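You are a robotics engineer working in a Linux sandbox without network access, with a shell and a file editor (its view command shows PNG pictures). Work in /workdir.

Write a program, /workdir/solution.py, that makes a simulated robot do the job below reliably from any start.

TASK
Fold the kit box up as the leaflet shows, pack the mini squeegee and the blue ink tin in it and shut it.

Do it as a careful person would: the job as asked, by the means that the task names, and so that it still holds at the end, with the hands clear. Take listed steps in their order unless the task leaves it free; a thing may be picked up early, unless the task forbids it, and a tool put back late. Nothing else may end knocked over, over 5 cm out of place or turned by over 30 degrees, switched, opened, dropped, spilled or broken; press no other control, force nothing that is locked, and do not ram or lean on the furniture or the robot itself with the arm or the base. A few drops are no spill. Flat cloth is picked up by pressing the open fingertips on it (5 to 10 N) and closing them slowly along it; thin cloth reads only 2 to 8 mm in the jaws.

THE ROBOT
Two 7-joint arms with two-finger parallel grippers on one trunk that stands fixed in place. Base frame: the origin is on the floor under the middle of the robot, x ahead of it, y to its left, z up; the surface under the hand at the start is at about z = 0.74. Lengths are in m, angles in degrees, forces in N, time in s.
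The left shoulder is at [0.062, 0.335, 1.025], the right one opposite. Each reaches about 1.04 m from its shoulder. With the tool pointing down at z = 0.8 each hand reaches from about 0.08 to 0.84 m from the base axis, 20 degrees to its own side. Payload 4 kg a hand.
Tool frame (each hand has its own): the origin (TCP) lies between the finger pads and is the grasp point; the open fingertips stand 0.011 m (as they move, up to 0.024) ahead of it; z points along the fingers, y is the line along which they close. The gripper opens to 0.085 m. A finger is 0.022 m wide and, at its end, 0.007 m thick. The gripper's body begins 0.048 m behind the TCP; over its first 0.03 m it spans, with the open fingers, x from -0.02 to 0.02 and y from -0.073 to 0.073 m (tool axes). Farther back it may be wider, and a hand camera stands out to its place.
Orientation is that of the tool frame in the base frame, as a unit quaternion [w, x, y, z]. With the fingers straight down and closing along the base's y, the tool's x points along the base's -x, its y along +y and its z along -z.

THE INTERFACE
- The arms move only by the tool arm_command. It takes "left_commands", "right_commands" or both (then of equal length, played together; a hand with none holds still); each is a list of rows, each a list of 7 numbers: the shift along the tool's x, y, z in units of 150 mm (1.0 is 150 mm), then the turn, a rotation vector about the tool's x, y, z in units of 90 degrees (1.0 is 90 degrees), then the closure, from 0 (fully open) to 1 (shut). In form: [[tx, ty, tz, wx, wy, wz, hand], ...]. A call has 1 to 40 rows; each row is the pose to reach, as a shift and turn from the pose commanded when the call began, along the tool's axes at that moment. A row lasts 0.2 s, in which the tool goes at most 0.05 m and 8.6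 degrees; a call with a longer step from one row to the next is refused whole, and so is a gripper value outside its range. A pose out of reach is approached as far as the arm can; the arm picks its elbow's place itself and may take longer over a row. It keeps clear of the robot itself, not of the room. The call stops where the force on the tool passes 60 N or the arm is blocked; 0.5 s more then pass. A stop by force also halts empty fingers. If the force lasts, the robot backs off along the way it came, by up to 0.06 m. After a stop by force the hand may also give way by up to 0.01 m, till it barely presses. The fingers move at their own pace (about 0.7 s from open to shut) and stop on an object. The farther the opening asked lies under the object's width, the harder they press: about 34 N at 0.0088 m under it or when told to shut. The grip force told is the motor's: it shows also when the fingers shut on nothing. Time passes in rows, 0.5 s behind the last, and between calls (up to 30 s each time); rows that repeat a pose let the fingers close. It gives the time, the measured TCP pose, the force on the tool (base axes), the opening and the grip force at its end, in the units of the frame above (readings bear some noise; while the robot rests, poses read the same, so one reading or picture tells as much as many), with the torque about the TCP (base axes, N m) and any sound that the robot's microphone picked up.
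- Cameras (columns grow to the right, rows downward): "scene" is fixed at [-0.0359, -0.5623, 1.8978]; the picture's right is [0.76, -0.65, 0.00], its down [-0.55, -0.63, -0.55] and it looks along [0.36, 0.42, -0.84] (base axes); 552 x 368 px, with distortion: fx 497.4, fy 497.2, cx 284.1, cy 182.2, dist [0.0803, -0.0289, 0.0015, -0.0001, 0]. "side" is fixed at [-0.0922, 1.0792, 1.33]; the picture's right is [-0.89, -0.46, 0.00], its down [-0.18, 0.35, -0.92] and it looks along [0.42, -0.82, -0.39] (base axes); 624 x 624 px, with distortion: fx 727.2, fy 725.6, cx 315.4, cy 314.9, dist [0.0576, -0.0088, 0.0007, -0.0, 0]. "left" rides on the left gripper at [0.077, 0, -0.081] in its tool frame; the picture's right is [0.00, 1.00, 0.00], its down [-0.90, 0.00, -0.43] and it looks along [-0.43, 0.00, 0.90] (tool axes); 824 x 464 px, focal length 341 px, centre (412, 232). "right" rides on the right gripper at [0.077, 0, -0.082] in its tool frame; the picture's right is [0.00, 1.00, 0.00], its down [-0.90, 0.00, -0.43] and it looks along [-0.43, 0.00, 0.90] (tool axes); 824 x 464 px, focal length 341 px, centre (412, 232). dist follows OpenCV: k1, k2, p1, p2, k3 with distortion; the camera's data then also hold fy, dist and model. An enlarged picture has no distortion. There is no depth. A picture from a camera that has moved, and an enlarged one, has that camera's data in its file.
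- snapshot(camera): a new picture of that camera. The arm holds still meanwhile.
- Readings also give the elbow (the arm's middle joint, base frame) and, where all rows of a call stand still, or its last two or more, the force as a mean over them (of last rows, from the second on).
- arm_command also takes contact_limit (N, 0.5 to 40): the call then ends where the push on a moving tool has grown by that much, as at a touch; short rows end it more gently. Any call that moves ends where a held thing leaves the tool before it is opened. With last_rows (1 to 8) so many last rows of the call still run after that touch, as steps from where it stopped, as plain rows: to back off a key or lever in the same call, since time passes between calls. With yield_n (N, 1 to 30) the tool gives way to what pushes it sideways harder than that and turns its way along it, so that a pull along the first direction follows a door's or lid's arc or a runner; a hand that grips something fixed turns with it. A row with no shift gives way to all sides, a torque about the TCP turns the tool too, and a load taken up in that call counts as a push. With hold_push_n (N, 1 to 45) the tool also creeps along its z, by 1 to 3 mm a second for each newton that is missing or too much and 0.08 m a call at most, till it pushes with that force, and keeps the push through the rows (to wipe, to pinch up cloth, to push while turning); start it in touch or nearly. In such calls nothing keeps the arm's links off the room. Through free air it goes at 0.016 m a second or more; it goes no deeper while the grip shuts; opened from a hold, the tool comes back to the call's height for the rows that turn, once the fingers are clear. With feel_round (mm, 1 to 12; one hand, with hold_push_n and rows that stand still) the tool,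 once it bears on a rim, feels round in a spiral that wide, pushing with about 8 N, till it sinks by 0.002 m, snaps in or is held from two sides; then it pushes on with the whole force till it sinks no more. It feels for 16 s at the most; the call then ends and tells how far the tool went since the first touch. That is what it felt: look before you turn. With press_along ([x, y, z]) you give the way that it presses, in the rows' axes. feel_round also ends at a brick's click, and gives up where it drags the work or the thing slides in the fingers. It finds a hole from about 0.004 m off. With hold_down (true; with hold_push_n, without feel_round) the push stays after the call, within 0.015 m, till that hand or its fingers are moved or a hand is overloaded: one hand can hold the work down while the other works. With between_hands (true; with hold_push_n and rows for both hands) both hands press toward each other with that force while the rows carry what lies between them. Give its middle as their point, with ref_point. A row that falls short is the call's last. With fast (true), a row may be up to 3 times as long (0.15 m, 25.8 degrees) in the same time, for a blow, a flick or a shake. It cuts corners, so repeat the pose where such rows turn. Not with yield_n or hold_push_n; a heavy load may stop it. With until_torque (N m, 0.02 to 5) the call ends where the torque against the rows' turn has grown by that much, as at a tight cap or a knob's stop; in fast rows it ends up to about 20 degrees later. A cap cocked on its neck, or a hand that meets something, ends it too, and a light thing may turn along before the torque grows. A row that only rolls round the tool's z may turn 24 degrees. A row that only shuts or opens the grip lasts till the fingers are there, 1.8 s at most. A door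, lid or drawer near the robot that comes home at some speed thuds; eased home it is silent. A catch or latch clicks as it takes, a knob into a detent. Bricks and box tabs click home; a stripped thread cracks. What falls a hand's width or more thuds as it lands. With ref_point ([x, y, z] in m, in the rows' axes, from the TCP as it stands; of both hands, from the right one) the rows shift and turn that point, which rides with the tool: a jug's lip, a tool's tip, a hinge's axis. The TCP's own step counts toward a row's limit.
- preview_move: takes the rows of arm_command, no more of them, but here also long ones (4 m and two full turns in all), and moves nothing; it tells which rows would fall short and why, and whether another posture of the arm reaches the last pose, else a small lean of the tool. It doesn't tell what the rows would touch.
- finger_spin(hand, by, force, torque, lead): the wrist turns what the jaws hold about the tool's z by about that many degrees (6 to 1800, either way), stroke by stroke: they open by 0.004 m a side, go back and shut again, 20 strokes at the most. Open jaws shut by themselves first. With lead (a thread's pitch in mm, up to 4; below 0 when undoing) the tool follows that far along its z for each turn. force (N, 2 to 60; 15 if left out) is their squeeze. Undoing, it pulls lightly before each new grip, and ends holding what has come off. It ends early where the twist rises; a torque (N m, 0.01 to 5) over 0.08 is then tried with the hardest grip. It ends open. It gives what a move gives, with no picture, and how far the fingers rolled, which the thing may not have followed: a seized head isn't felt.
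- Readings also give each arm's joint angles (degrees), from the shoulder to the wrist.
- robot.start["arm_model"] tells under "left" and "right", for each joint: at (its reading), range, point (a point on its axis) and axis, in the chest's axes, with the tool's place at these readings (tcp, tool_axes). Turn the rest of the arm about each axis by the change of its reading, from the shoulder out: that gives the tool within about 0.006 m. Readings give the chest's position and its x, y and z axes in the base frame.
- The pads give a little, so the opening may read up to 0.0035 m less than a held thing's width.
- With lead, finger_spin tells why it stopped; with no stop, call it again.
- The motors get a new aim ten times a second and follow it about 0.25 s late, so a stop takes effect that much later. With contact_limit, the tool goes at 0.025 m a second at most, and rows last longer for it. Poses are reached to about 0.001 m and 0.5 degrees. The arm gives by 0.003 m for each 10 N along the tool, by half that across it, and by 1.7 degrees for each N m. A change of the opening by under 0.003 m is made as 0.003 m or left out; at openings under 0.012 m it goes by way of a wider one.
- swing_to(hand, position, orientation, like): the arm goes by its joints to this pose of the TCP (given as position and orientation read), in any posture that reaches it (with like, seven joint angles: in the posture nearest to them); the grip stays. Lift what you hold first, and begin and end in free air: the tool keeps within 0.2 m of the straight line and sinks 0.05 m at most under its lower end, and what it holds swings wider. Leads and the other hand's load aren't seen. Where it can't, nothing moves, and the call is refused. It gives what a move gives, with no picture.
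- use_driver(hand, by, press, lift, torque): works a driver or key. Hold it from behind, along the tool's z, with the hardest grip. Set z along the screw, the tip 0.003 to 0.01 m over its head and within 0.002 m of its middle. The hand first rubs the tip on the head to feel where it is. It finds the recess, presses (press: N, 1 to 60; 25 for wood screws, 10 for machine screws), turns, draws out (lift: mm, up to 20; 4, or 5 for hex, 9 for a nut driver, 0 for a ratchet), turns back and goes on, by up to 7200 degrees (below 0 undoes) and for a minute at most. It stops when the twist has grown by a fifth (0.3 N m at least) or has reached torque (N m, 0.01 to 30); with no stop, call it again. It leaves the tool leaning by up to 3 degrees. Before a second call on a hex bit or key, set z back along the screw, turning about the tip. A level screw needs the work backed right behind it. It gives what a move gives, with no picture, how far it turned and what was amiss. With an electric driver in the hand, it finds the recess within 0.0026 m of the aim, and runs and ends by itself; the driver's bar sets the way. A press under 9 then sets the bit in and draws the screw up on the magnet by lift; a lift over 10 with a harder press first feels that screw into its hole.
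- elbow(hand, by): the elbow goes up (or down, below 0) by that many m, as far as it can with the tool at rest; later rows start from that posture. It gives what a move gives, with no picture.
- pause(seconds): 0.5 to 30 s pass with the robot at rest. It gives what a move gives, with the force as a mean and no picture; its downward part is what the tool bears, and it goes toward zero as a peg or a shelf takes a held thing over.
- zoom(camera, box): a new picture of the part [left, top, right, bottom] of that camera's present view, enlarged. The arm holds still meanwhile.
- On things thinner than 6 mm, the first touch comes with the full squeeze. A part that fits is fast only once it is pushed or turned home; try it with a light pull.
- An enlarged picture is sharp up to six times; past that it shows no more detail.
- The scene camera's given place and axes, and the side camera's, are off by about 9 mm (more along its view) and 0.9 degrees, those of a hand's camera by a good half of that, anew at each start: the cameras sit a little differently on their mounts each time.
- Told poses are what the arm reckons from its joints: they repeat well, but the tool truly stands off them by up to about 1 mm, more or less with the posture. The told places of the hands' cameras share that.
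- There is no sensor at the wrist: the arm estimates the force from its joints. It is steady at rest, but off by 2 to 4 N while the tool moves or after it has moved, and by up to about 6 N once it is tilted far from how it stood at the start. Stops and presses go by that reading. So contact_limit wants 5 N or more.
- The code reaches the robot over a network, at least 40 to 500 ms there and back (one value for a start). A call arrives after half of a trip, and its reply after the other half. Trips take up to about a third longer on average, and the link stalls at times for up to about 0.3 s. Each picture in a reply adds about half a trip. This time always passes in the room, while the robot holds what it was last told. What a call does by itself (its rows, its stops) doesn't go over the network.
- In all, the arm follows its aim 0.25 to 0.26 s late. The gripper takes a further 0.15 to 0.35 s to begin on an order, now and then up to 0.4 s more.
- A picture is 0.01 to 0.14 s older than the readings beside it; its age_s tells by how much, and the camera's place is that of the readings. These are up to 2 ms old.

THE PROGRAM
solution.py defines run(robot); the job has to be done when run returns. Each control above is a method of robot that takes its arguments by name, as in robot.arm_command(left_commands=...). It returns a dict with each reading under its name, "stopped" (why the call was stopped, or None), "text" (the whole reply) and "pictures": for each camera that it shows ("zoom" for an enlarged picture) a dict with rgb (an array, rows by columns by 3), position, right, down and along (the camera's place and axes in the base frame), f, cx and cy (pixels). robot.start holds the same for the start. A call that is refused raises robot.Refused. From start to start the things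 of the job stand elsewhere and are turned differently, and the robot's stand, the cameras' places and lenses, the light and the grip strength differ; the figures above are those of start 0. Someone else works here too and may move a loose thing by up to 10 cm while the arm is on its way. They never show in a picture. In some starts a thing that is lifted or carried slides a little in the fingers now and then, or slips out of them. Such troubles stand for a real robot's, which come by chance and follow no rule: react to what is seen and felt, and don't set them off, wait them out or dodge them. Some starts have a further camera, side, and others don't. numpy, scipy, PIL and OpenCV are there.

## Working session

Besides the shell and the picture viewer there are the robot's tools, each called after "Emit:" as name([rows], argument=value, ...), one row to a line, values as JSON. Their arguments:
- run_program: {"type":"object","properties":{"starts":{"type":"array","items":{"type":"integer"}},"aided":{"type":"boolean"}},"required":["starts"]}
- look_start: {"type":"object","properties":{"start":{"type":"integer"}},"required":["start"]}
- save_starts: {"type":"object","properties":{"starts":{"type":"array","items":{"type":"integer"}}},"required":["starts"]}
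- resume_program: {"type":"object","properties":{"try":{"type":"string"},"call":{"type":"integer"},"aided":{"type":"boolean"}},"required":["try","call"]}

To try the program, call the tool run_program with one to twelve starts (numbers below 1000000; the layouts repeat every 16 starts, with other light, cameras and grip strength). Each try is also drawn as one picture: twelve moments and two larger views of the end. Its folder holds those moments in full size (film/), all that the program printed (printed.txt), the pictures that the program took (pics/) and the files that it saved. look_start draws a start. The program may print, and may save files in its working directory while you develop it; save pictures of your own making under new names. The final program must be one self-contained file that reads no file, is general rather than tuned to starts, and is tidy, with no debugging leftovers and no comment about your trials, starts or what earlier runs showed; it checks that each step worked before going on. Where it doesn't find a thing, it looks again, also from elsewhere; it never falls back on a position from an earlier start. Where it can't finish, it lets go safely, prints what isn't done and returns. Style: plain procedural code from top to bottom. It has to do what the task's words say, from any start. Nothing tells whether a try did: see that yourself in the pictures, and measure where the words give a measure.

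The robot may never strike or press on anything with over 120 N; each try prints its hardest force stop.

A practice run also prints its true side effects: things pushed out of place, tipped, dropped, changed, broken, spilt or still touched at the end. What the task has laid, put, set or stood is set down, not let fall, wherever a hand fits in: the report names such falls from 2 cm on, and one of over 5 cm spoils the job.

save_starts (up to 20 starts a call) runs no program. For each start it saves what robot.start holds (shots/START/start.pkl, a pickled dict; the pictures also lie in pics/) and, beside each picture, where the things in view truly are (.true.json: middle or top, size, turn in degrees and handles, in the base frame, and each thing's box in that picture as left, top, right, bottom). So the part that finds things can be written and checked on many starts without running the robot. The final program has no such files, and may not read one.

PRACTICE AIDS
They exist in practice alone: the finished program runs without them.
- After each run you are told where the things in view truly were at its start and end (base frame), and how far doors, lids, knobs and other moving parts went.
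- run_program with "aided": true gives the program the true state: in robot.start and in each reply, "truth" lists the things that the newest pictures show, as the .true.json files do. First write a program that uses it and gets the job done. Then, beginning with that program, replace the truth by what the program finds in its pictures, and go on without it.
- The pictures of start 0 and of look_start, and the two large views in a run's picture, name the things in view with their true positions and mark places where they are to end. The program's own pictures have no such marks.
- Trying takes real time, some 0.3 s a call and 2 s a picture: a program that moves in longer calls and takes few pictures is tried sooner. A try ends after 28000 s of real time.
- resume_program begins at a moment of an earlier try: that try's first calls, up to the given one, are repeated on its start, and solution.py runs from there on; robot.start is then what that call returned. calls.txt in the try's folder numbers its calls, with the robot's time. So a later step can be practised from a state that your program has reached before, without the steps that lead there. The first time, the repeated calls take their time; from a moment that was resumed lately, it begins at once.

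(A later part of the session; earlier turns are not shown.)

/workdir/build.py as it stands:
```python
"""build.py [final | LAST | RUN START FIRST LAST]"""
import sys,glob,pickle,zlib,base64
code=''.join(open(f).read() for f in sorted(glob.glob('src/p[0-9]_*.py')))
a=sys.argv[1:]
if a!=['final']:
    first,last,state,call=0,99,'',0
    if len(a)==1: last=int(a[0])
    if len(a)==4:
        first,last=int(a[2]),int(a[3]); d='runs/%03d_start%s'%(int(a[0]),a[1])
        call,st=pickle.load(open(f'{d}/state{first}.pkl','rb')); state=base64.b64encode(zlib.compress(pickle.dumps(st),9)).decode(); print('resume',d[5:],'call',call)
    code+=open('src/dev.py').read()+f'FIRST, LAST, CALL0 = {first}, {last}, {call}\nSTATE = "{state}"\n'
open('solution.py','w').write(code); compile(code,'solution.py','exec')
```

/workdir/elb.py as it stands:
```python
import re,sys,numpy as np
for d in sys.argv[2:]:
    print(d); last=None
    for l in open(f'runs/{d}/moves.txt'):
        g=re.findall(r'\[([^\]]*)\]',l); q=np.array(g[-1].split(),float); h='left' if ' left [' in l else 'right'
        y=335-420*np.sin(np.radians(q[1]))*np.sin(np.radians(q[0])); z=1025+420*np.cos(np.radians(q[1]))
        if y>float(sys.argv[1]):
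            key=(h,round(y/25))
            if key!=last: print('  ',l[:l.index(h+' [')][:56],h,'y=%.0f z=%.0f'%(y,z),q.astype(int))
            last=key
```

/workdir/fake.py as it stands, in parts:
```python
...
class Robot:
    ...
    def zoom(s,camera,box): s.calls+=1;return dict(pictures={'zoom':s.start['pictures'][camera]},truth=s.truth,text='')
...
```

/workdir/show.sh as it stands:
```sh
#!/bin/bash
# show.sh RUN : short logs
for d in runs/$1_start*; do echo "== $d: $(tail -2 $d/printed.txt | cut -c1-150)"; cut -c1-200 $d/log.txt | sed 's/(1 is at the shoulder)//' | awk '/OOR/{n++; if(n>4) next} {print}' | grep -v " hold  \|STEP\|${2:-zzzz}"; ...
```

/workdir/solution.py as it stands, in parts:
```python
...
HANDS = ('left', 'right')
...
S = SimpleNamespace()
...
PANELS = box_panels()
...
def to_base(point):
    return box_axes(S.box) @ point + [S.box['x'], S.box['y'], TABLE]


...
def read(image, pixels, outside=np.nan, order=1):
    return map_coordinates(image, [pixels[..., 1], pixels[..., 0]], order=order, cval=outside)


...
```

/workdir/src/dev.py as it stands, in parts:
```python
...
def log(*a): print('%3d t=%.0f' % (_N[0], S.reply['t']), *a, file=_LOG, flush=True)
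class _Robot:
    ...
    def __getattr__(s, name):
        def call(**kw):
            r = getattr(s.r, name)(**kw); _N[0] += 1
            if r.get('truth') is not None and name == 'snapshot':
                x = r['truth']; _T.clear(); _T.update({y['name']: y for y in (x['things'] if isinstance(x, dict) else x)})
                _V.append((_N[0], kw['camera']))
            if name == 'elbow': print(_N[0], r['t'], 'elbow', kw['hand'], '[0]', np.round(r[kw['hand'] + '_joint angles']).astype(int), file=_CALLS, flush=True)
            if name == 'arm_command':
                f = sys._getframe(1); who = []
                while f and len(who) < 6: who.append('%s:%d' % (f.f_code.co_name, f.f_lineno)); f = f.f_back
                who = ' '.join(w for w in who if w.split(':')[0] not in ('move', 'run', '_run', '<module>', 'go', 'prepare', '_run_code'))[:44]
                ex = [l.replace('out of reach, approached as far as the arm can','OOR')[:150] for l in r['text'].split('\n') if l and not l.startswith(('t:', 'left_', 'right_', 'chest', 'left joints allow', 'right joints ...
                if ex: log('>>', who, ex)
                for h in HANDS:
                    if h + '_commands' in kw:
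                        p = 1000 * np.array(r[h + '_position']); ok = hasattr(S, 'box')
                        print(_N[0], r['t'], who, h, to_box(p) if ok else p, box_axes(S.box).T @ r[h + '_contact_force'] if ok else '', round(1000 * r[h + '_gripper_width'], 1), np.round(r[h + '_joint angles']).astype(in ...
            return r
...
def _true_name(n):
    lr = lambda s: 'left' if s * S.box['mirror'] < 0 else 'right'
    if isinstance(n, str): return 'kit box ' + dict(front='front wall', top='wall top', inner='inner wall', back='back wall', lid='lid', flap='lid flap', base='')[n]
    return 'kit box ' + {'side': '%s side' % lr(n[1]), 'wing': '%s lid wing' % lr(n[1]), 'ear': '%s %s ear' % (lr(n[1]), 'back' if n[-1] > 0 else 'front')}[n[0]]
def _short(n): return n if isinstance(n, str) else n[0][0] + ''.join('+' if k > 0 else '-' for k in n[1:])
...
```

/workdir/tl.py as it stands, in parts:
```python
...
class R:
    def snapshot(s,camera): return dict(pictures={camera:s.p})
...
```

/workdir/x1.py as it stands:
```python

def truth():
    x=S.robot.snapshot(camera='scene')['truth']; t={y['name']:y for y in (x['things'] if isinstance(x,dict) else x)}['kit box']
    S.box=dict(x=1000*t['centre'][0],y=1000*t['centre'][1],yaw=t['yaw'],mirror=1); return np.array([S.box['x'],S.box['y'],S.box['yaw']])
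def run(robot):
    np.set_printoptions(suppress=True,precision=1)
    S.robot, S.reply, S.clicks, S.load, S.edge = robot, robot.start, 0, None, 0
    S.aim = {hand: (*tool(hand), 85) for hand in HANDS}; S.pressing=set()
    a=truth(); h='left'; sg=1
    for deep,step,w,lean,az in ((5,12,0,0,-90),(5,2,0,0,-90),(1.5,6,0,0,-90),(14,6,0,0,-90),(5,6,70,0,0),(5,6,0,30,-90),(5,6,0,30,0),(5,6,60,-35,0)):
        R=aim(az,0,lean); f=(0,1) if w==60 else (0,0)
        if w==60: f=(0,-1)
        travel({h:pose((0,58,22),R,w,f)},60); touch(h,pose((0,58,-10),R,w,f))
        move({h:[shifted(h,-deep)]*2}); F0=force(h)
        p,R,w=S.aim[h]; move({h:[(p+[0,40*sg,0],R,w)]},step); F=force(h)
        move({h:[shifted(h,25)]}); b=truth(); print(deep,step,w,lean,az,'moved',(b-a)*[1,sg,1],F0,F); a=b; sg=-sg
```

```bash
cd /workdir; ./show.sh 037
```

```text
== runs/037_start1: Stopped: the box is not to be seen where it was. Not done: shutting the lid.
 13 t=26 sight gee survey [ 422.2 -267.7  157.1] err [ 0.2  0.3 -0.9] z=8 tilt=0
 13 t=26 sight tin survey [ 354. -184.    0.] err [ 0.  1. -0.] z=8 tilt=0
 13 t=26 survey (473.9 140.9 2.6) err 1.1 -0.4 -0.1
 13 t=26 edge 176.0 work 427.0 mirror -1 {'left': array([-2.3, -4.4,  5.3,  0.1, -0.4,  0.2]), 'right': array([ 4.1, -3.9,  6.8, -0.3,  0.8, -0.1])}
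 15 t=31 sight tin pick_up [ 353.5 -184.5    0. ] err [-0.5  0.5 -0. ] z=8 tilt=0
 22 t=42 sight tin pick_up [ 287.6 -127.   172.9] err [0.6 2.  0. ] z=8 tilt=0
 24 t=45 sight tin pick_up [ 286.1 -130.5   90. ] err [-0.9 -1.5  0. ] z=8 tilt=0
 30 t=56 sight tin put_down [ 367.5 -376.   135. ] err [-2.5  1.  -0. ] z=38 tilt=0
 35 t=63 sight tin put_down [ 368.8 -376.9  116.6] err [-2.2  0.1  0. ] z=8 tilt=0
 37 t=65 sight gee pick_up [ 422.4 -267.   157.4] err [ 0.4  1.  -0.6] z=8 tilt=0
 45 t=76 sight gee put_down [ 422.  -267.3  163.5] err [ 0.   0.7 -0.5] z=8 tilt=0
 47 t=78 sight gee pick_up [ 422.  -267.4  163.7] err [-0.   0.6 -0.3] z=8 tilt=0
 53 t=87 sight gee put_down None 
 58 t=94 sight gee put_down [ 487.8 -400.2  171.7] err [-1.2  0.8  0.7] z=8 tilt=0
 60 t=98 slide_blank  89/10 (473.7 140.6 2.7) err 0.7 -0.7 0.1
 74 t=119 slide_blank  104/8 (438.1 18.7 0.6) err 1.1 -0.1 -0.0
 76 t=121 slide_blank  85/2 (438.1 18.4 0.7) err 1.0 -0.5 0.1
 86 t=135 slide_blank  107/6 (432.6 5.2 0.0) err 1.6 -0.2 0.0
104 t=186 raise_sides  119/1 (434.1 3.9 0.7) err 0.7 -0.4 0.1 s-=96/94 e--=-37/-39 e-+=-38/-39
123 t=236 raise_sides  132/2 (434.0 2.8 0.1) err 1.2 -0.4 0.1 s+=94/93 e+-=-36/-35 e++=-34/-35
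133 t=285 fold_ears    120/0 (434.7 2.2 0.1) err 1.3 -0.2 -0.1 s-=89/88 e-+=86/87 s+=90/89 e++=85/86
155 t=362 fold_ears    104/0 (434.9 3.5 0.4) err 0.6 -0.1 0.1 e--=85/87 e+-=85/87
174 t=405 raise_front  190/0 (436.4 4.4 0.5) err 1.8 0.6 0.0 front=47/46 top=20/24 inner=5/2 e-+=91/87
201 t=463 fold_front   102/0 (444.5 7.1 0.3) err -0.1 0.3 -0.1 front=88/90 top=90/70 inner=90/106 e--=85/90
224 t=516 >> roll_inner_wall:965 fold_front:978 ['heard: click, click']
235 t=538 fold_front   98/0 (446.2 6.4 0.4) err 1.2 -0.1 0.1 front=83/90 top=90/94 inner=90/86
252 t=583 raise_wings  98/0 (447.5 3.6 0.8) err 1.1 -0.7 0.1 w-=101/99
270 t=626 raise_wings  91/0 (447.2 2.6 0.7) err 1.5 -0.7 -0.0 w+=101/100
288 t=665 raise_flap   73/1 (448.0 2.7 0.4) err 1.8 -0.6 -0.3 flap=56/56 e++=83/86
292 t=671 pack_items   103/0 (447.0 3.4 0.7) err 1.3 -0.1 -0.0 front=85/90
295 t=678 sight gee pick_up [ 487.6 -399.9  171.7] err [-1.4  1.1  0.7] z=8 tilt=0
301 t=690 sight gee put_down None 
306 t=698 sight gee put_down [446.4 -25.9   0. ] err [-0.6  1.1 -1. ] z=11 tilt=0
308 t=701 sight tin pick_up [ 369.8 -375.9    0. ] err [-1.2  1.1 -0. ] z=8 tilt=0
314 t=716 sight tin put_down [446.2  26.9  90. ] err [-0.8 -2.1 -0. ] z=83 tilt=0
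319 t=723 sight tin put_down [447.2  26.  135. ] err [-0.8 -3.  -0. ] z=11 tilt=0
352 t=817 shut_lid     125/13 (463.1 -32.3 -19.7) err -13.2 -40.6 0.2 back=91/31 lid=11/71 flap=88/-21 w-=98/96 w+=103/97 e++=86/86
365 t=843 END clicks 2
== runs/037_start15: Stopped: a pose stays out of reach. Not done: shutting the lid.
 13 t=30 sight gee survey [402.  -39.6  40.6] err [-1.   1.4 -0.4] z=8 tilt=0
 13 t=30 sight tin survey [ 540. -189.   90.] err [1. 1. 0.] z=8 tilt=0
 13 t=30 survey (606.1 122.6 19.9) err -0.8 0.9 0.1
 13 t=30 edge 324.0 work 499.0 mirror 1 {'left': array([-2. , -2.3, -6.8,  0.5,  0.1, -0. ]), 'right': array([ 1. , -3. , 11.2, -0.4, -0.7,  0.1])}
 16 t=38 sight tin pick_up [ 536.8 -188.8   45. ] err [-2.2  1.2  0. ] z=8 tilt=0
 23 t=50 sight tin pick_up [ 618.7 -181.2  104.3] err [-7.3 -1.2  0. ] z=8 tilt=0
 25 t=54 sight tin pick_up [ 624.4 -178.9   45. ] err [-1.6  1.1  0. ] z=8 tilt=0
 31 t=65 sight tin put_down [ 634.1 -223.1   39.8] err [-3.9  1.9  0. ] z=39 tilt=0
 36 t=73 sight tin put_down [ 638.9 -224.1    0. ] err [-1.1  0.9 -0. ] z=8 tilt=0
 38 t=77 sight gee pick_up [402.  -40.3  40.6] err [-1.   0.7 -0.4] z=8 tilt=0
 44 t=89 sight gee put_down [ 400.4 -270.8    9. ] err [-3.6  5.2 -1. ] z=37 tilt=0
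 49 t=98 sight gee put_down [ 406.6 -280.     9.8] err [-1.4  1.  -0.2] z=8 tilt=0
 51 t=102 slide_blank  87/0 (605.8 122.3 19.9) err -1.1 0.5 0.1
 66 t=132 slide_blank  111/0 (520.8 15.5 3.2) err -1.1 0.7 0.1
 68 t=135 slide_blank  87/0 (520.7 15.4 3.1) err -1.0 0.7 0.1
 78 t=153 slide_blank  109/0 (508.5 5.3 1.3) err -1.3 0.7 0.0
 96 t=209 raise_sides  125/0 (510.2 6.8 0.7) err -1.5 0.5 -0.1 s-=95/93 e--=-35/-36 e-+=-35/-36
116 t=267 raise_sides  139/0 (509.3 7.9 1.4) err -1.3 0.6 0.1 s+=96/95 e+-=-40/-41 e++=-41/-41
126 t=320 fold_ears    129/0 (510.3 8.6 1.4) err -1.1 0.6 0.0 s-=89/88 e-+=86/87 s+=88/87 e++=86/85
148 t=402 fold_ears    110/0 (511.9 7.2 1.0) err -0.5 0.9 -0.0 e--=86/87 e+-=85/87
167 t=451 raise_front  88/0 (513.5 7.4 1.1) err 0.4 1.4 0.3 front=49/47 top=3/13 inner=20/13 e-+=92/87
181 t=486 >> roll_inner_wall:965 fold_front:978 ['heard: click, click']
192 t=515 fold_front   46/5 (521.8 2.8 1.5) err 0.5 -4.5 0.3 front=92/90 top=90/93 inner=90/87 e--=84/90 s+=92/? e+-=85/90
209 t=566 raise_wings  109/0 (522.6 10.1 1.0) err -1.7 0.6 0.0 w-=99/98 e-+=88/87
227 t=616 raise_wings  106/0 (521.9 10.3 1.4) err -0.8 0.9 0.1 w+=101/100 e++=82/84
245 t=661 raise_flap   176/0 (522.6 13.3 1.2) err -1.0 4.1 0.0 flap=61/57 e++=80/84
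249 t=668 pack_items   48/1 (522.6 6.0 1.6) err -0.8 -3.2 0.4 front=95/90
253 t=676 sight gee pick_up [ 406.  -280.2    9.6] err [-2.   0.8 -0.4] z=8 tilt=0
259 t=690 sight gee put_down None 
264 t=699 sight gee put_down [521.5  38.    1.4] err [-1.5  2.  -0.6] z=11 tilt=0
266 t=703 sight tin pick_up [ 638.3 -223.9   26.6] err [-1.7  1.1  0. ] z=8 tilt=0
272 t=717 sight tin put_down [521.8 -18.5 126. ] err [-1.2 -1.5  0. ] z=83 tilt=0
277 t=726 sight tin put_down [524.4 -15.5  90. ] err [-0.6  0.5 -0. ] z=11 tilt=0
312 t=836 shut_lid     132/47 (567.7 11.6 22.3) err 3.7 -2.4 -0.0 back=90/43 lid=-33/55 flap=78/-31 w-=98/95 e--=90/90 w+=104/97
340 t=926 shut_lid     142/20 (561.1 55.0 39.1) err -29.9 34.6 -0.0 back=90/28 lid=9/70 flap=88/-8 s-=89/91 w-=95/103 s+=91/91 w+=105/103 e++=86/87
342 t=930 >> travel:303 hold:793 shut_lid:1104 ['right hand OOR: row 11 (row 11: joint 4 at its end ; short by 0.005 m and 5.0 degrees)']
343 t=934 >> travel:303 hold:793 shut_lid:1104 ['right hand OOR: row 1 (row 1: joint 4 at its end ; short by 0.004 m and 3.0 degrees)']
344 t=935 >> travel:303 hold:793 shut_lid:1104 ['right hand OOR: row 1 (row 1: joint 4 at its end ; short by 0.003 m and 3.0 degrees)']
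345 t=937 >> travel:303 hold:793 shut_lid:1104 ['right hand OOR: row 1 (row 1: joint 4 at its end ; short by 0.007 m and 6.0 degrees)']
375 t=986 END clicks 2
   292 771.0 lift_lid:1070 shut_lid:1106  left y=527 z=1266 [-34  55 -22  99 -45  59  50]
== runs/037_start4: Stopped: the box is not to be seen where it was. Not done: shutting the lid.
 14 t=28 sight gee survey [497.7  10.3 144. ] err [ 0.7 -0.7 -1. ] z=8 tilt=0
 14 t=28 sight tin survey [290.9 -39.7 108.4] err [10.9  1.3 -0. ] z=8 tilt=0
 14 t=28 survey (391.0 286.9 28.0) err 0.6 0.2 0.1
 14 t=28 edge 224.0 work 470 mirror 1 {'left': array([-2. , -4.6,  6.8, -0.2,  0.3, -0.1]), 'right': array([-4.5,  1. , -4.7,  0.4, -0.3, -0.6])}
 17 t=34 sight tin pick_up [277.4 -42.2   0. ] err [-2.6 -1.2 -0. ] z=8 tilt=0
 23 t=45 sight tin put_down [ 359.4 -247.3   48. ] err [-3.6 -0.3 -0. ] z=39 tilt=0
 28 t=52 sight tin put_down [ 362.1 -248.8  153.4] err [-0.9 -0.8  0. ] z=8 tilt=0
 30 t=56 sight gee pick_up [497.1  11.3 144.7] err [ 0.1  0.3 -0.3] z=8 tilt=0
 36 t=68 sight gee put_down [ 634.7 -207.3   13.3] err [-2.3 -0.3  1.3] z=37 tilt=0
 41 t=75 sight gee put_down [ 637.1 -208.1   12.3] err [-0.9 -0.1  0.3] z=8 tilt=0
 43 t=79 slide_blank  53/0 (390.6 287.4 28.0) err 0.2 0.7 0.1
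 63 t=108 slide_blank  112/0 (474.9 35.3 3.9) err 0.5 0.9 0.1
 65 t=110 slide_blank  83/0 (474.7 35.1 3.8) err 0.3 0.7 0.1
 76 t=127 slide_blank  104/0 (474.5 9.7 1.3) err 0.9 0.8 0.2
 94 t=178 raise_sides  124/0 (476.0 10.4 0.9) err 0.3 0.7 0.1 s-=95/95 e--=-40/-40 e-+=-40/-40
114 t=229 raise_sides  139/0 (475.3 11.3 1.5) err 0.7 0.5 0.2 e--=-43/-40 s+=95/95 e+-=-40/-41 e++=-40/-41
124 t=278 fold_ears    125/0 (475.5 11.7 1.5) err 0.5 0.4 0.1 s-=90/89 e-+=85/87 s+=91/90 e++=85/86
146 t=353 fold_ears    99/0 (477.3 10.6 1.0) err 1.7 0.3 -0.1 e--=86/86 e+-=86/88
165 t=396 raise_front  103/0 (477.8 11.1 1.4) err 1.1 1.0 0.2 front=48/46 top=1/10 inner=23/15 e-+=92/87
183 t=433 >> roll_inner_wall:965 fold_front:978 ['heard: click, click']
192 t=454 fold_front   49/0 (485.0 11.5 1.1) err -0.0 0.4 -0.3 front=92/90 top=91/85 inner=90/95 e--=83/90
209 t=500 raise_wings  100/0 (488.6 15.4 1.0) err 0.8 0.9 0.0 e-+=89/86
219 t=533 raise_wings  101/0 (488.9 16.6 0.7) err 0.2 1.0 -0.1 w-=100/100
237 t=577 raise_wings  98/0 (488.4 15.6 1.1) err 0.8 0.4 0.1 w+=100/100
255 t=616 raise_flap   128/0 (488.6 18.6 1.0) err 0.4 4.0 0.1 flap=64/57 s-=92/90
259 t=622 pack_items   90/1 (487.4 14.7 0.9) err -0.2 0.5 -0.1 e+-=83/90
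263 t=630 sight gee pick_up [ 636.9 -207.8   12.3] err [-1.1  0.2  0.3] z=8 tilt=0
269 t=641 sight gee put_down [486.   44.1   1.9] err [-2.  -1.9  0.9] z=83 tilt=1
274 t=649 sight gee put_down [489.   47.2   1. ] err [-0.   0.2  0. ] z=11 tilt=0
276 t=652 sight tin pick_up [ 361.7 -248.6  153.4] err [-1.3 -0.6  0. ] z=8 tilt=0
282 t=664 sight tin put_down [488.3  -9.8  90. ] err [ 0.3 -1.8  0. ] z=83 tilt=0
287 t=672 sight tin put_down [488.   -9.6  90. ] err [ 0.  -2.6  0. ] z=11 tilt=0
320 t=766 shut_lid     116/18 (504.1 59.6 21.1) err -14.5 39.6 0.1 back=90/34 lid=13/70 flap=88/-21 w-=97/97
333 t=793 END clicks 2
   166 398.8 travel:303 roll_inner_wall:951 fold_front:97  right y=542 z=1266 [-37  55 -57 108  23  35 -22]
   302 709.6 lift_lid:1070 shut_lid:1106  left y=544 z=1272 [-38  54 -24 104 -43  56  53]
   303 711.9 lift_lid:1072 shut_lid:1106  left y=532 z=1278 [-36  53 -27 107 -47  54  53]
```

```bash
cd /workdir && awk '$1>=288 && $1<=320' runs/037_start4/moves.txt | sed 's/shut_lid:[0-9]*//' | cut -c1-165; grep " hold  " runs/037_start4/log.txt | sed -n '13,16p'; sed -n 125,200p steps.py
```

```text
288 676.1 travel:303  left [ -0.6 318.8 149.2] [ 0.1 -0.7 -0.5] 85.1 [ 25  29  37 105 -22  53 -69] 
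288 676.1 travel:303  right [   0.2 -106.3  153.9] [ 0.4 -0.9  0.6] 84.7 [ 40  33  18  91 -12  57 -30] 
289 679.0 travel:303  left [ -0.6 318.7 149.2] [ 0.3 -0.8 -0.3] 85.1 [ 25  29  37 105 -22  53 -69] 
289 679.0 travel:303  right [   0.2 -170.8  139.3] [ 0.3  0.4 -0.5] 84.7 [ 46  35  37  98 -25  56 -88] 
290 682.6 travel:303 hold:793  right [  35.8 -121.1  153.3] [ 1.6 -0.4 -0.9] 0.0 [  3  39   3 101 -58  59   7] 
291 685.2 travel:303 hold:793  right [ 58.5 -90.5 143.3] [ 1.3 -0.  -0.4] 0.0 [-12  57 -12  96 -71  69  60] 
293 687.8 travel:303 hold:795  right [ 58.7 -90.6  91. ] [ 1.  -0.3 -0.5] 0.0 [-12  64 -12  94 -71  67  64] 
294 690.2 touch:249 hold:796  right [ 58.5 -90.8  74.9] [ 1.1 -0.1  0.8] 0.0 [-12  66 -12  94 -72  66  66] stopped in row 8 (right hand): the force on the to
295 691.9 press_down:312 hold:798  right [ 58.5 -89.8  74.3] [-3.  -6.  34.3] 0.0 [-12  67 -12  93 -71  67  67] 
297 696.3 travel:303 lift_lid:1062  left [ -1.9 269.   36.8] [-0.6 -1.2 -0.7] 85.1 [  7  38   7 110 -16  33  10] 
298 700.2 lift_lid:1063  left [ -1.5 222.9  21. ] [-0.4  0.7  1.2] 85.1 [ 13  41   6 110 -17  30   5] 
299 702.4 touch:249 lift_lid:1065  left [ -1.9 224.1  16.5] [-2.   1.3  5. ] 85.6 [ 14  41   7 110 -16  30   4] stopped in row 7 (left hand): the force on the too
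300 703.9 lift_lid:1067  left [  0.1 217.9  16.1] [-1.2  9.3  2.1] 85.6 [ 13  42   6 110 -17  29   5] 
301 706.4 lift_lid:1069  left [ -1.2 205.4  70.6] [-2.5 10.3  2.9] 85.6 [ 17  35   8 108 -15  38   0] 
302 709.6 lift_lid:1070  left [  0.2 215.5 108.5] [ 0.6 -0.4 -1. ] 85.1 [-38  54 -24 104 -43  56  53] 
303 711.9 lift_lid:1072  left [  0.  180.7 124.8] [ 2.6  3.  -2. ] 85.1 [-36  53 -27 107 -47  54  53] 
304 719.4 swing_lid:1085  left [ -0.9 -30.3 151.3] [ 1.8 -1.2  0.5] 85.6 [ -3  41 -28 105 -51  32  25] 
305 721.1 swing_lid:1087  left [ -1.2 -17.2 148.8] [ 0.8 -3.5  0.6] 62.5 [ -6  42 -29 106 -52  33  28] 
306 722.6 swing_lid:1088  left [ -0.8 -31.6 139.3] [ 0.3 -0.1  0.6] 62.5 [ 36  36   8  91 -26  48 -13] 
307 724.7 swing_lid:1091  left [ -0.5 -22.9 127.2] [-0.2 -1.2  0.6] 62.5 [ 44  40  15  85 -17  54 -24] 
308 726.2 swing_lid:1091  left [ -1.1 -12.6 124.4] [  1.7 -10.7   5. ] 63.6 [ 41  38  13  89 -19  50 -20] 
309 728.5 swing_lid:1091  left [ -0.9 -28.4  93.5] [ 1.4 -9.   4.3] 63.1 [ 53  50  21  74  -8  66 -35] 
310 731.2 swing_lid:1094  left [ -0.7 -22.7 110.4] [ 0.1 -2.5  3.1] 72.8 [ 23  38  -4  99 -35  37   1] 
311 733.9 swing_lid:1096  left [ -1.2 -30.8  91. ] [0.2 0.8 4.1] 72.8 [ 29  40   0  96 -30  37  -6] 
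313 748.1 swing_lid:1098  left [ -0.5 -30.1  99.3] [-0.1 -1.1  0.6] 72.4 [ 29  39   0  96 -30  38  -6] 
314 752.1 travel:303  left [ -8.2  78.9 193.9] [-9.  -0.8 -1.2] 85.1 [ 48  31  32  90 -21  65 -91] 
315 753.2 travel:303  left [-13.8  83.9 179.2] [-17.6  -2.9   0.5] 85.1 [ 48  33  32  91 -21  65 -94] 
316 754.1 travel:298  right [ 57.9 -89.7  82.5] [ 2.1 -0.2 -1.3] 0.0 [-12  65 -12  94 -71  66  65] 
317 758.0 travel:303  right [  23.2 -195.8  170.1] [1.5 0.8 0.4] 85.1 [ 12  31  15  99 -42  60 -28] 
318 760.5 travel:303  right [   1.3 -260.1  179.9] [1.1 0.5 1.1] 85.1 [ 37  29  37  99 -20  59 -82] 
292 t=685 hold         132/0 (488.8 18.3 1.0) err 1.0 4.4 0.3
296 t=692 hold         128/1 (488.7 18.2 1.1) err 1.0 3.8 0.1
    return np.array([u,71.6+58*cs(b)+s*cs(a)+off*sn(a),1.5+58*sn(b)+s*sn(a)-off*cs(a)])
def flap_point(b,l,f,r):
    a=b+l+f
    return lid_point(b,l,133,0)+[0,r*cs(a)+1.5*sn(a),r*sn(a)-1.5*cs(a)]
def hold_front(F=35):
    h=S['F']; az=180 if S['B'][0,0]>0 else 0; u=55*cs(az)
    R=aim(az,0,-72); y=-np.sign(R[:,1]@Dn(0,1,1))*6.5
    travel({h:pose((u,-70,80),R,0,y)})
    move({h:[pose((u,-70,54),R,0,y)]},step=3,contact_limit=6)
    p,R=S['cmd'][h]
    move({h:[(p,R,1)]*5},hold_push_n=F,hold_down=True,press_along=[float(x) for x in R.T@np.array([0,0,-1.])])
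    S['held'].add(h); print('hold',h,where(h,0,y),Fb(h))
def shut_lid():
    F,K=S['F'],S['K']; az=0 if S['B'][0,0]>0 else 180
    sy=np.sign(aim(az)[:,1]@Dn(0,1,0))
    A=lambda p,lean=4,w=85,dy=0,up=0: pose(p,aim(az,0,lean),w,sy*(w/2+dy),0,up)
    travel({K:A((0,312,24))})
    move({K:[A((0,262.6+50*cs(a),50*sn(a)-15)) for a in (45,55,65,75,85)]+[A((0,266,30)),A((0,266,8))]},step=7,soft=True)
    move({K:[A((0,266,-6))]},step=2,contact_limit=8)
    z=where(K,85,sy*42.5)[2]-0.3; look('down',F,'scene')
    move({K:[A((0,266,z)),A((0,257,z))]},step=4,soft=True)
    e=where(K,85,sy*42.5)[1]-264.1; print('   z %.1f edge %.1f'%(z,e),Fb(K))
    move({K:[A((0,129.6+e+128.5*cs(a),z+134.5*sn(a))) for a in np.linspace(0,24,9)]},step=8,soft=True)
    look('stage1',F,'scene'); print(Fb(K))
    move({K:[A(lid_point(b,l,133-lag),lean,up=m) for b,l,lag,lean,m in ((1,25,5,18,2),(2,26,5,32,3),(4,27,5,46,6),(5,27,4,58,10))]},step=6,turn=6,soft=True)
    look('lean',F,'scene'); print(Fb(K))
    s0=93
    move({K:[A(lid_point(b,l,s),60) for b,l,s in ((7,27,118),(12,27,105),(18,27,s0))]},step=6,turn=6,soft=True)
    look('under',F,'scene'); print(Fb(K))
    move({K:[A(lid_point(b,l,s0),lean) for b,l,lean in ((25,27,60),(35,29,58),(45,31,54),(60,37,50),(72,43,47),(82,49,45),(88,54,45),(90,57,45))]},step=8,soft=True)
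    look('up',F,'scene'); print(Fb(K))
    w=62
    move({K:[A(lid_point(90,57,s0),45,x) for x in (80,74,68,w,w)]},step=8,soft=True)
    move({K:[A(lid_point(90,57,s0),16,w)]},soft=True)
    look('over',F,'scene'); print(Fb(K))
    def tuck(b,l,f,r=28):
        depth=r*sn(f)-1.5*cs(f)+1.5
        return pose(flap_point(b,l,f,r),aim(az,0,180-b-l-np.degrees(np.arcsin(depth/w))),w,-sy*w/2)
    for seq in (((90,57,55),(88,59,70),(86,61,85)),((84,63,100),(84,63,118)),((85,69,120),(86,76,120)),((86,80,118),)):
        move({K:[tuck(*x) for x in seq]},step=5,turn=4,soft=True)
        look('tuck',F,'scene'); print(Fb(K))
    p=where(K,w,sy*w/2); s1=(p-lid_point(88,78,0))@unit(lid_point(88,78,1)-lid_point(88,78,0)); print('s1',s1)
    lean=180-166-np.degrees(np.arcsin(27/w))
    move({K:[A(lid_point(88,78,s1),lean+5,w+5),A(lid_point(88,78,s1),lean+12,w+10),A(lid_point(88,78,s1),25,w+10)]},step=5,turn=5,soft=True)
    look('loose',F,'scene'); print(Fb(K))
    move({K:[A(lid_point(90,l,s1-6.5),20,w+10,6.5) for l in (78,82,86,90,94)]},step=3,soft=True)
    wait(12); look('press',F,'scene'); print(Fb(K))
    move({K:[A(lid_point(90,90,s1-6.5)+[0,0,10],20,w+10,6.5)]},step=3,soft=True); look('eased',F,'scene')
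    move({K:[A((0,100,200),20,w+10,6.5)]},step=20)
    let_go(F); travel({F:pose((0,-170,170),aim(180-az,0,-30),85)})
    wait(20)
    look('free',F,'scene','side')
```

```bash
cd /workdir && cat mont.py; cat >> src/dev.py <<'E'
def film(names, shots):
    """pictures after each move made inside the named functions"""
    global move
    inner = move
    def move(*a, **k):
        r = inner(*a, **k); f = sys._getframe(1); who = f.f_code.co_name
        if who in names:
            for c in shots:
                c = getattr(S, c, c)
                if c in HANDS: p = S.robot.snapshot(camera=c)['pictures'][c]
                else:
                    cam = S.robot.start['pictures'].get(c) or _CAMS[c]; d = np.c_[cam['right'], cam['down'], cam['along']].T @ (to_base(np.array(_FOCUS[:3], float)) / 1000 - cam['position'])
                    x, y, h = cam['cx'] + cam['f'] * d[0] / d[2], cam['cy'] + cam['f'] * d[1] / d[2], cam['f'] * _FOCUS[3] / 1000 / d[2]
                    p = S.robot.zoom(camera=c, box=[int(max(0, x - h)), int(max(0, y - .8 * h)), int(x + h), int(y + .8 * h)])['pictures']['zoom']
                cv2.imwrite('f_%s_%03d_%s%d.png' % (c, _N[0], who, f.f_lineno), p['rgb'][..., ::-1])
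            log(who, f.f_lineno, *['%s=%.0f' % (_short(n), _T[_true_name(n)]['now']) for n in PANELS if 'now' in _T.get(_true_name(n), {}) and n in _WATCH])
        return r
E
cat >> build.py <<'E'
import os
if os.environ.get('X'): open('solution.py','a').write(open(os.environ['X']).read())
E
python3 - <<'E'
import pickle
p=pickle.load(open('/workdir/shots/4/start.pkl','rb'))['pictures']
c={k:{a:(list(map(float,v[a])) if hasattr(v[a],'__len__') else float(v[a])) for a in ('position','right','down','along','f','cx','cy')} for k,v in p.items() if k in('scene','side')}
open('/workdir/tmp/x1.py','w').write(f"_CAMS={c}\n_FOCUS=(0,80,70,230)\n_WATCH=('back','lid','flap',('wing',1),('wing',-1))\nfilm(('lift_lid','swing_lid'),('front','side'))\n")
E
sed -i "s/if r.get('truth') is not None and name == 'snapshot':/if r.get('truth') is not None and name in ('snapshot', 'zoom'):/" src/dev.py; X=tmp/x1.py python3 build.py 37 4 7 7
```

```text
import sys,glob,cv2,numpy as np
run=sorted(glob.glob('runs/%03d_*'%int(sys.argv[1])))[0]
pat=sys.argv[2] if len(sys.argv)>2 else 'zoom'
cols=int(sys.argv[3]) if len(sys.argv)>3 else 3
fs=[f for f in sorted(glob.glob(run+'/pics/*.png')) if any(p in f.split('/')[-1] for p in pat.split(',')) and not f.split('/')[-1].startswith('000')] if pat!='film' else sorted(glob.glob(run+'/film/*.png'))
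if len(sys.argv)>4: fs=eval('fs['+sys.argv[4]+']')
W=1500//cols; ims=[]
for f in fs:
    im=cv2.imread(f); H=int(W*im.shape[0]/im.shape[1]); im=cv2.resize(im,(W,H),interpolation=cv2.INTER_AREA)
    cv2.putText(im,f.split('/')[-1][:-4],(3,14),0,0.5,(0,255,255),1); ims.append(im)
rows=[]
for i in range(0,len(ims),cols):
    r=ims[i:i+cols]; H=max(x.shape[0] for x in r)
    r=[np.vstack([x,np.zeros((H-x.shape[0],W,3),np.uint8)]) for x in r]+[np.zeros((H,W,3),np.uint8)]*(cols-len(r))
    rows.append(np.hstack(r))
cv2.imwrite('tmp/a.png',np.vstack(rows)); print(len(fs))
resume 037_start4 call 287
```

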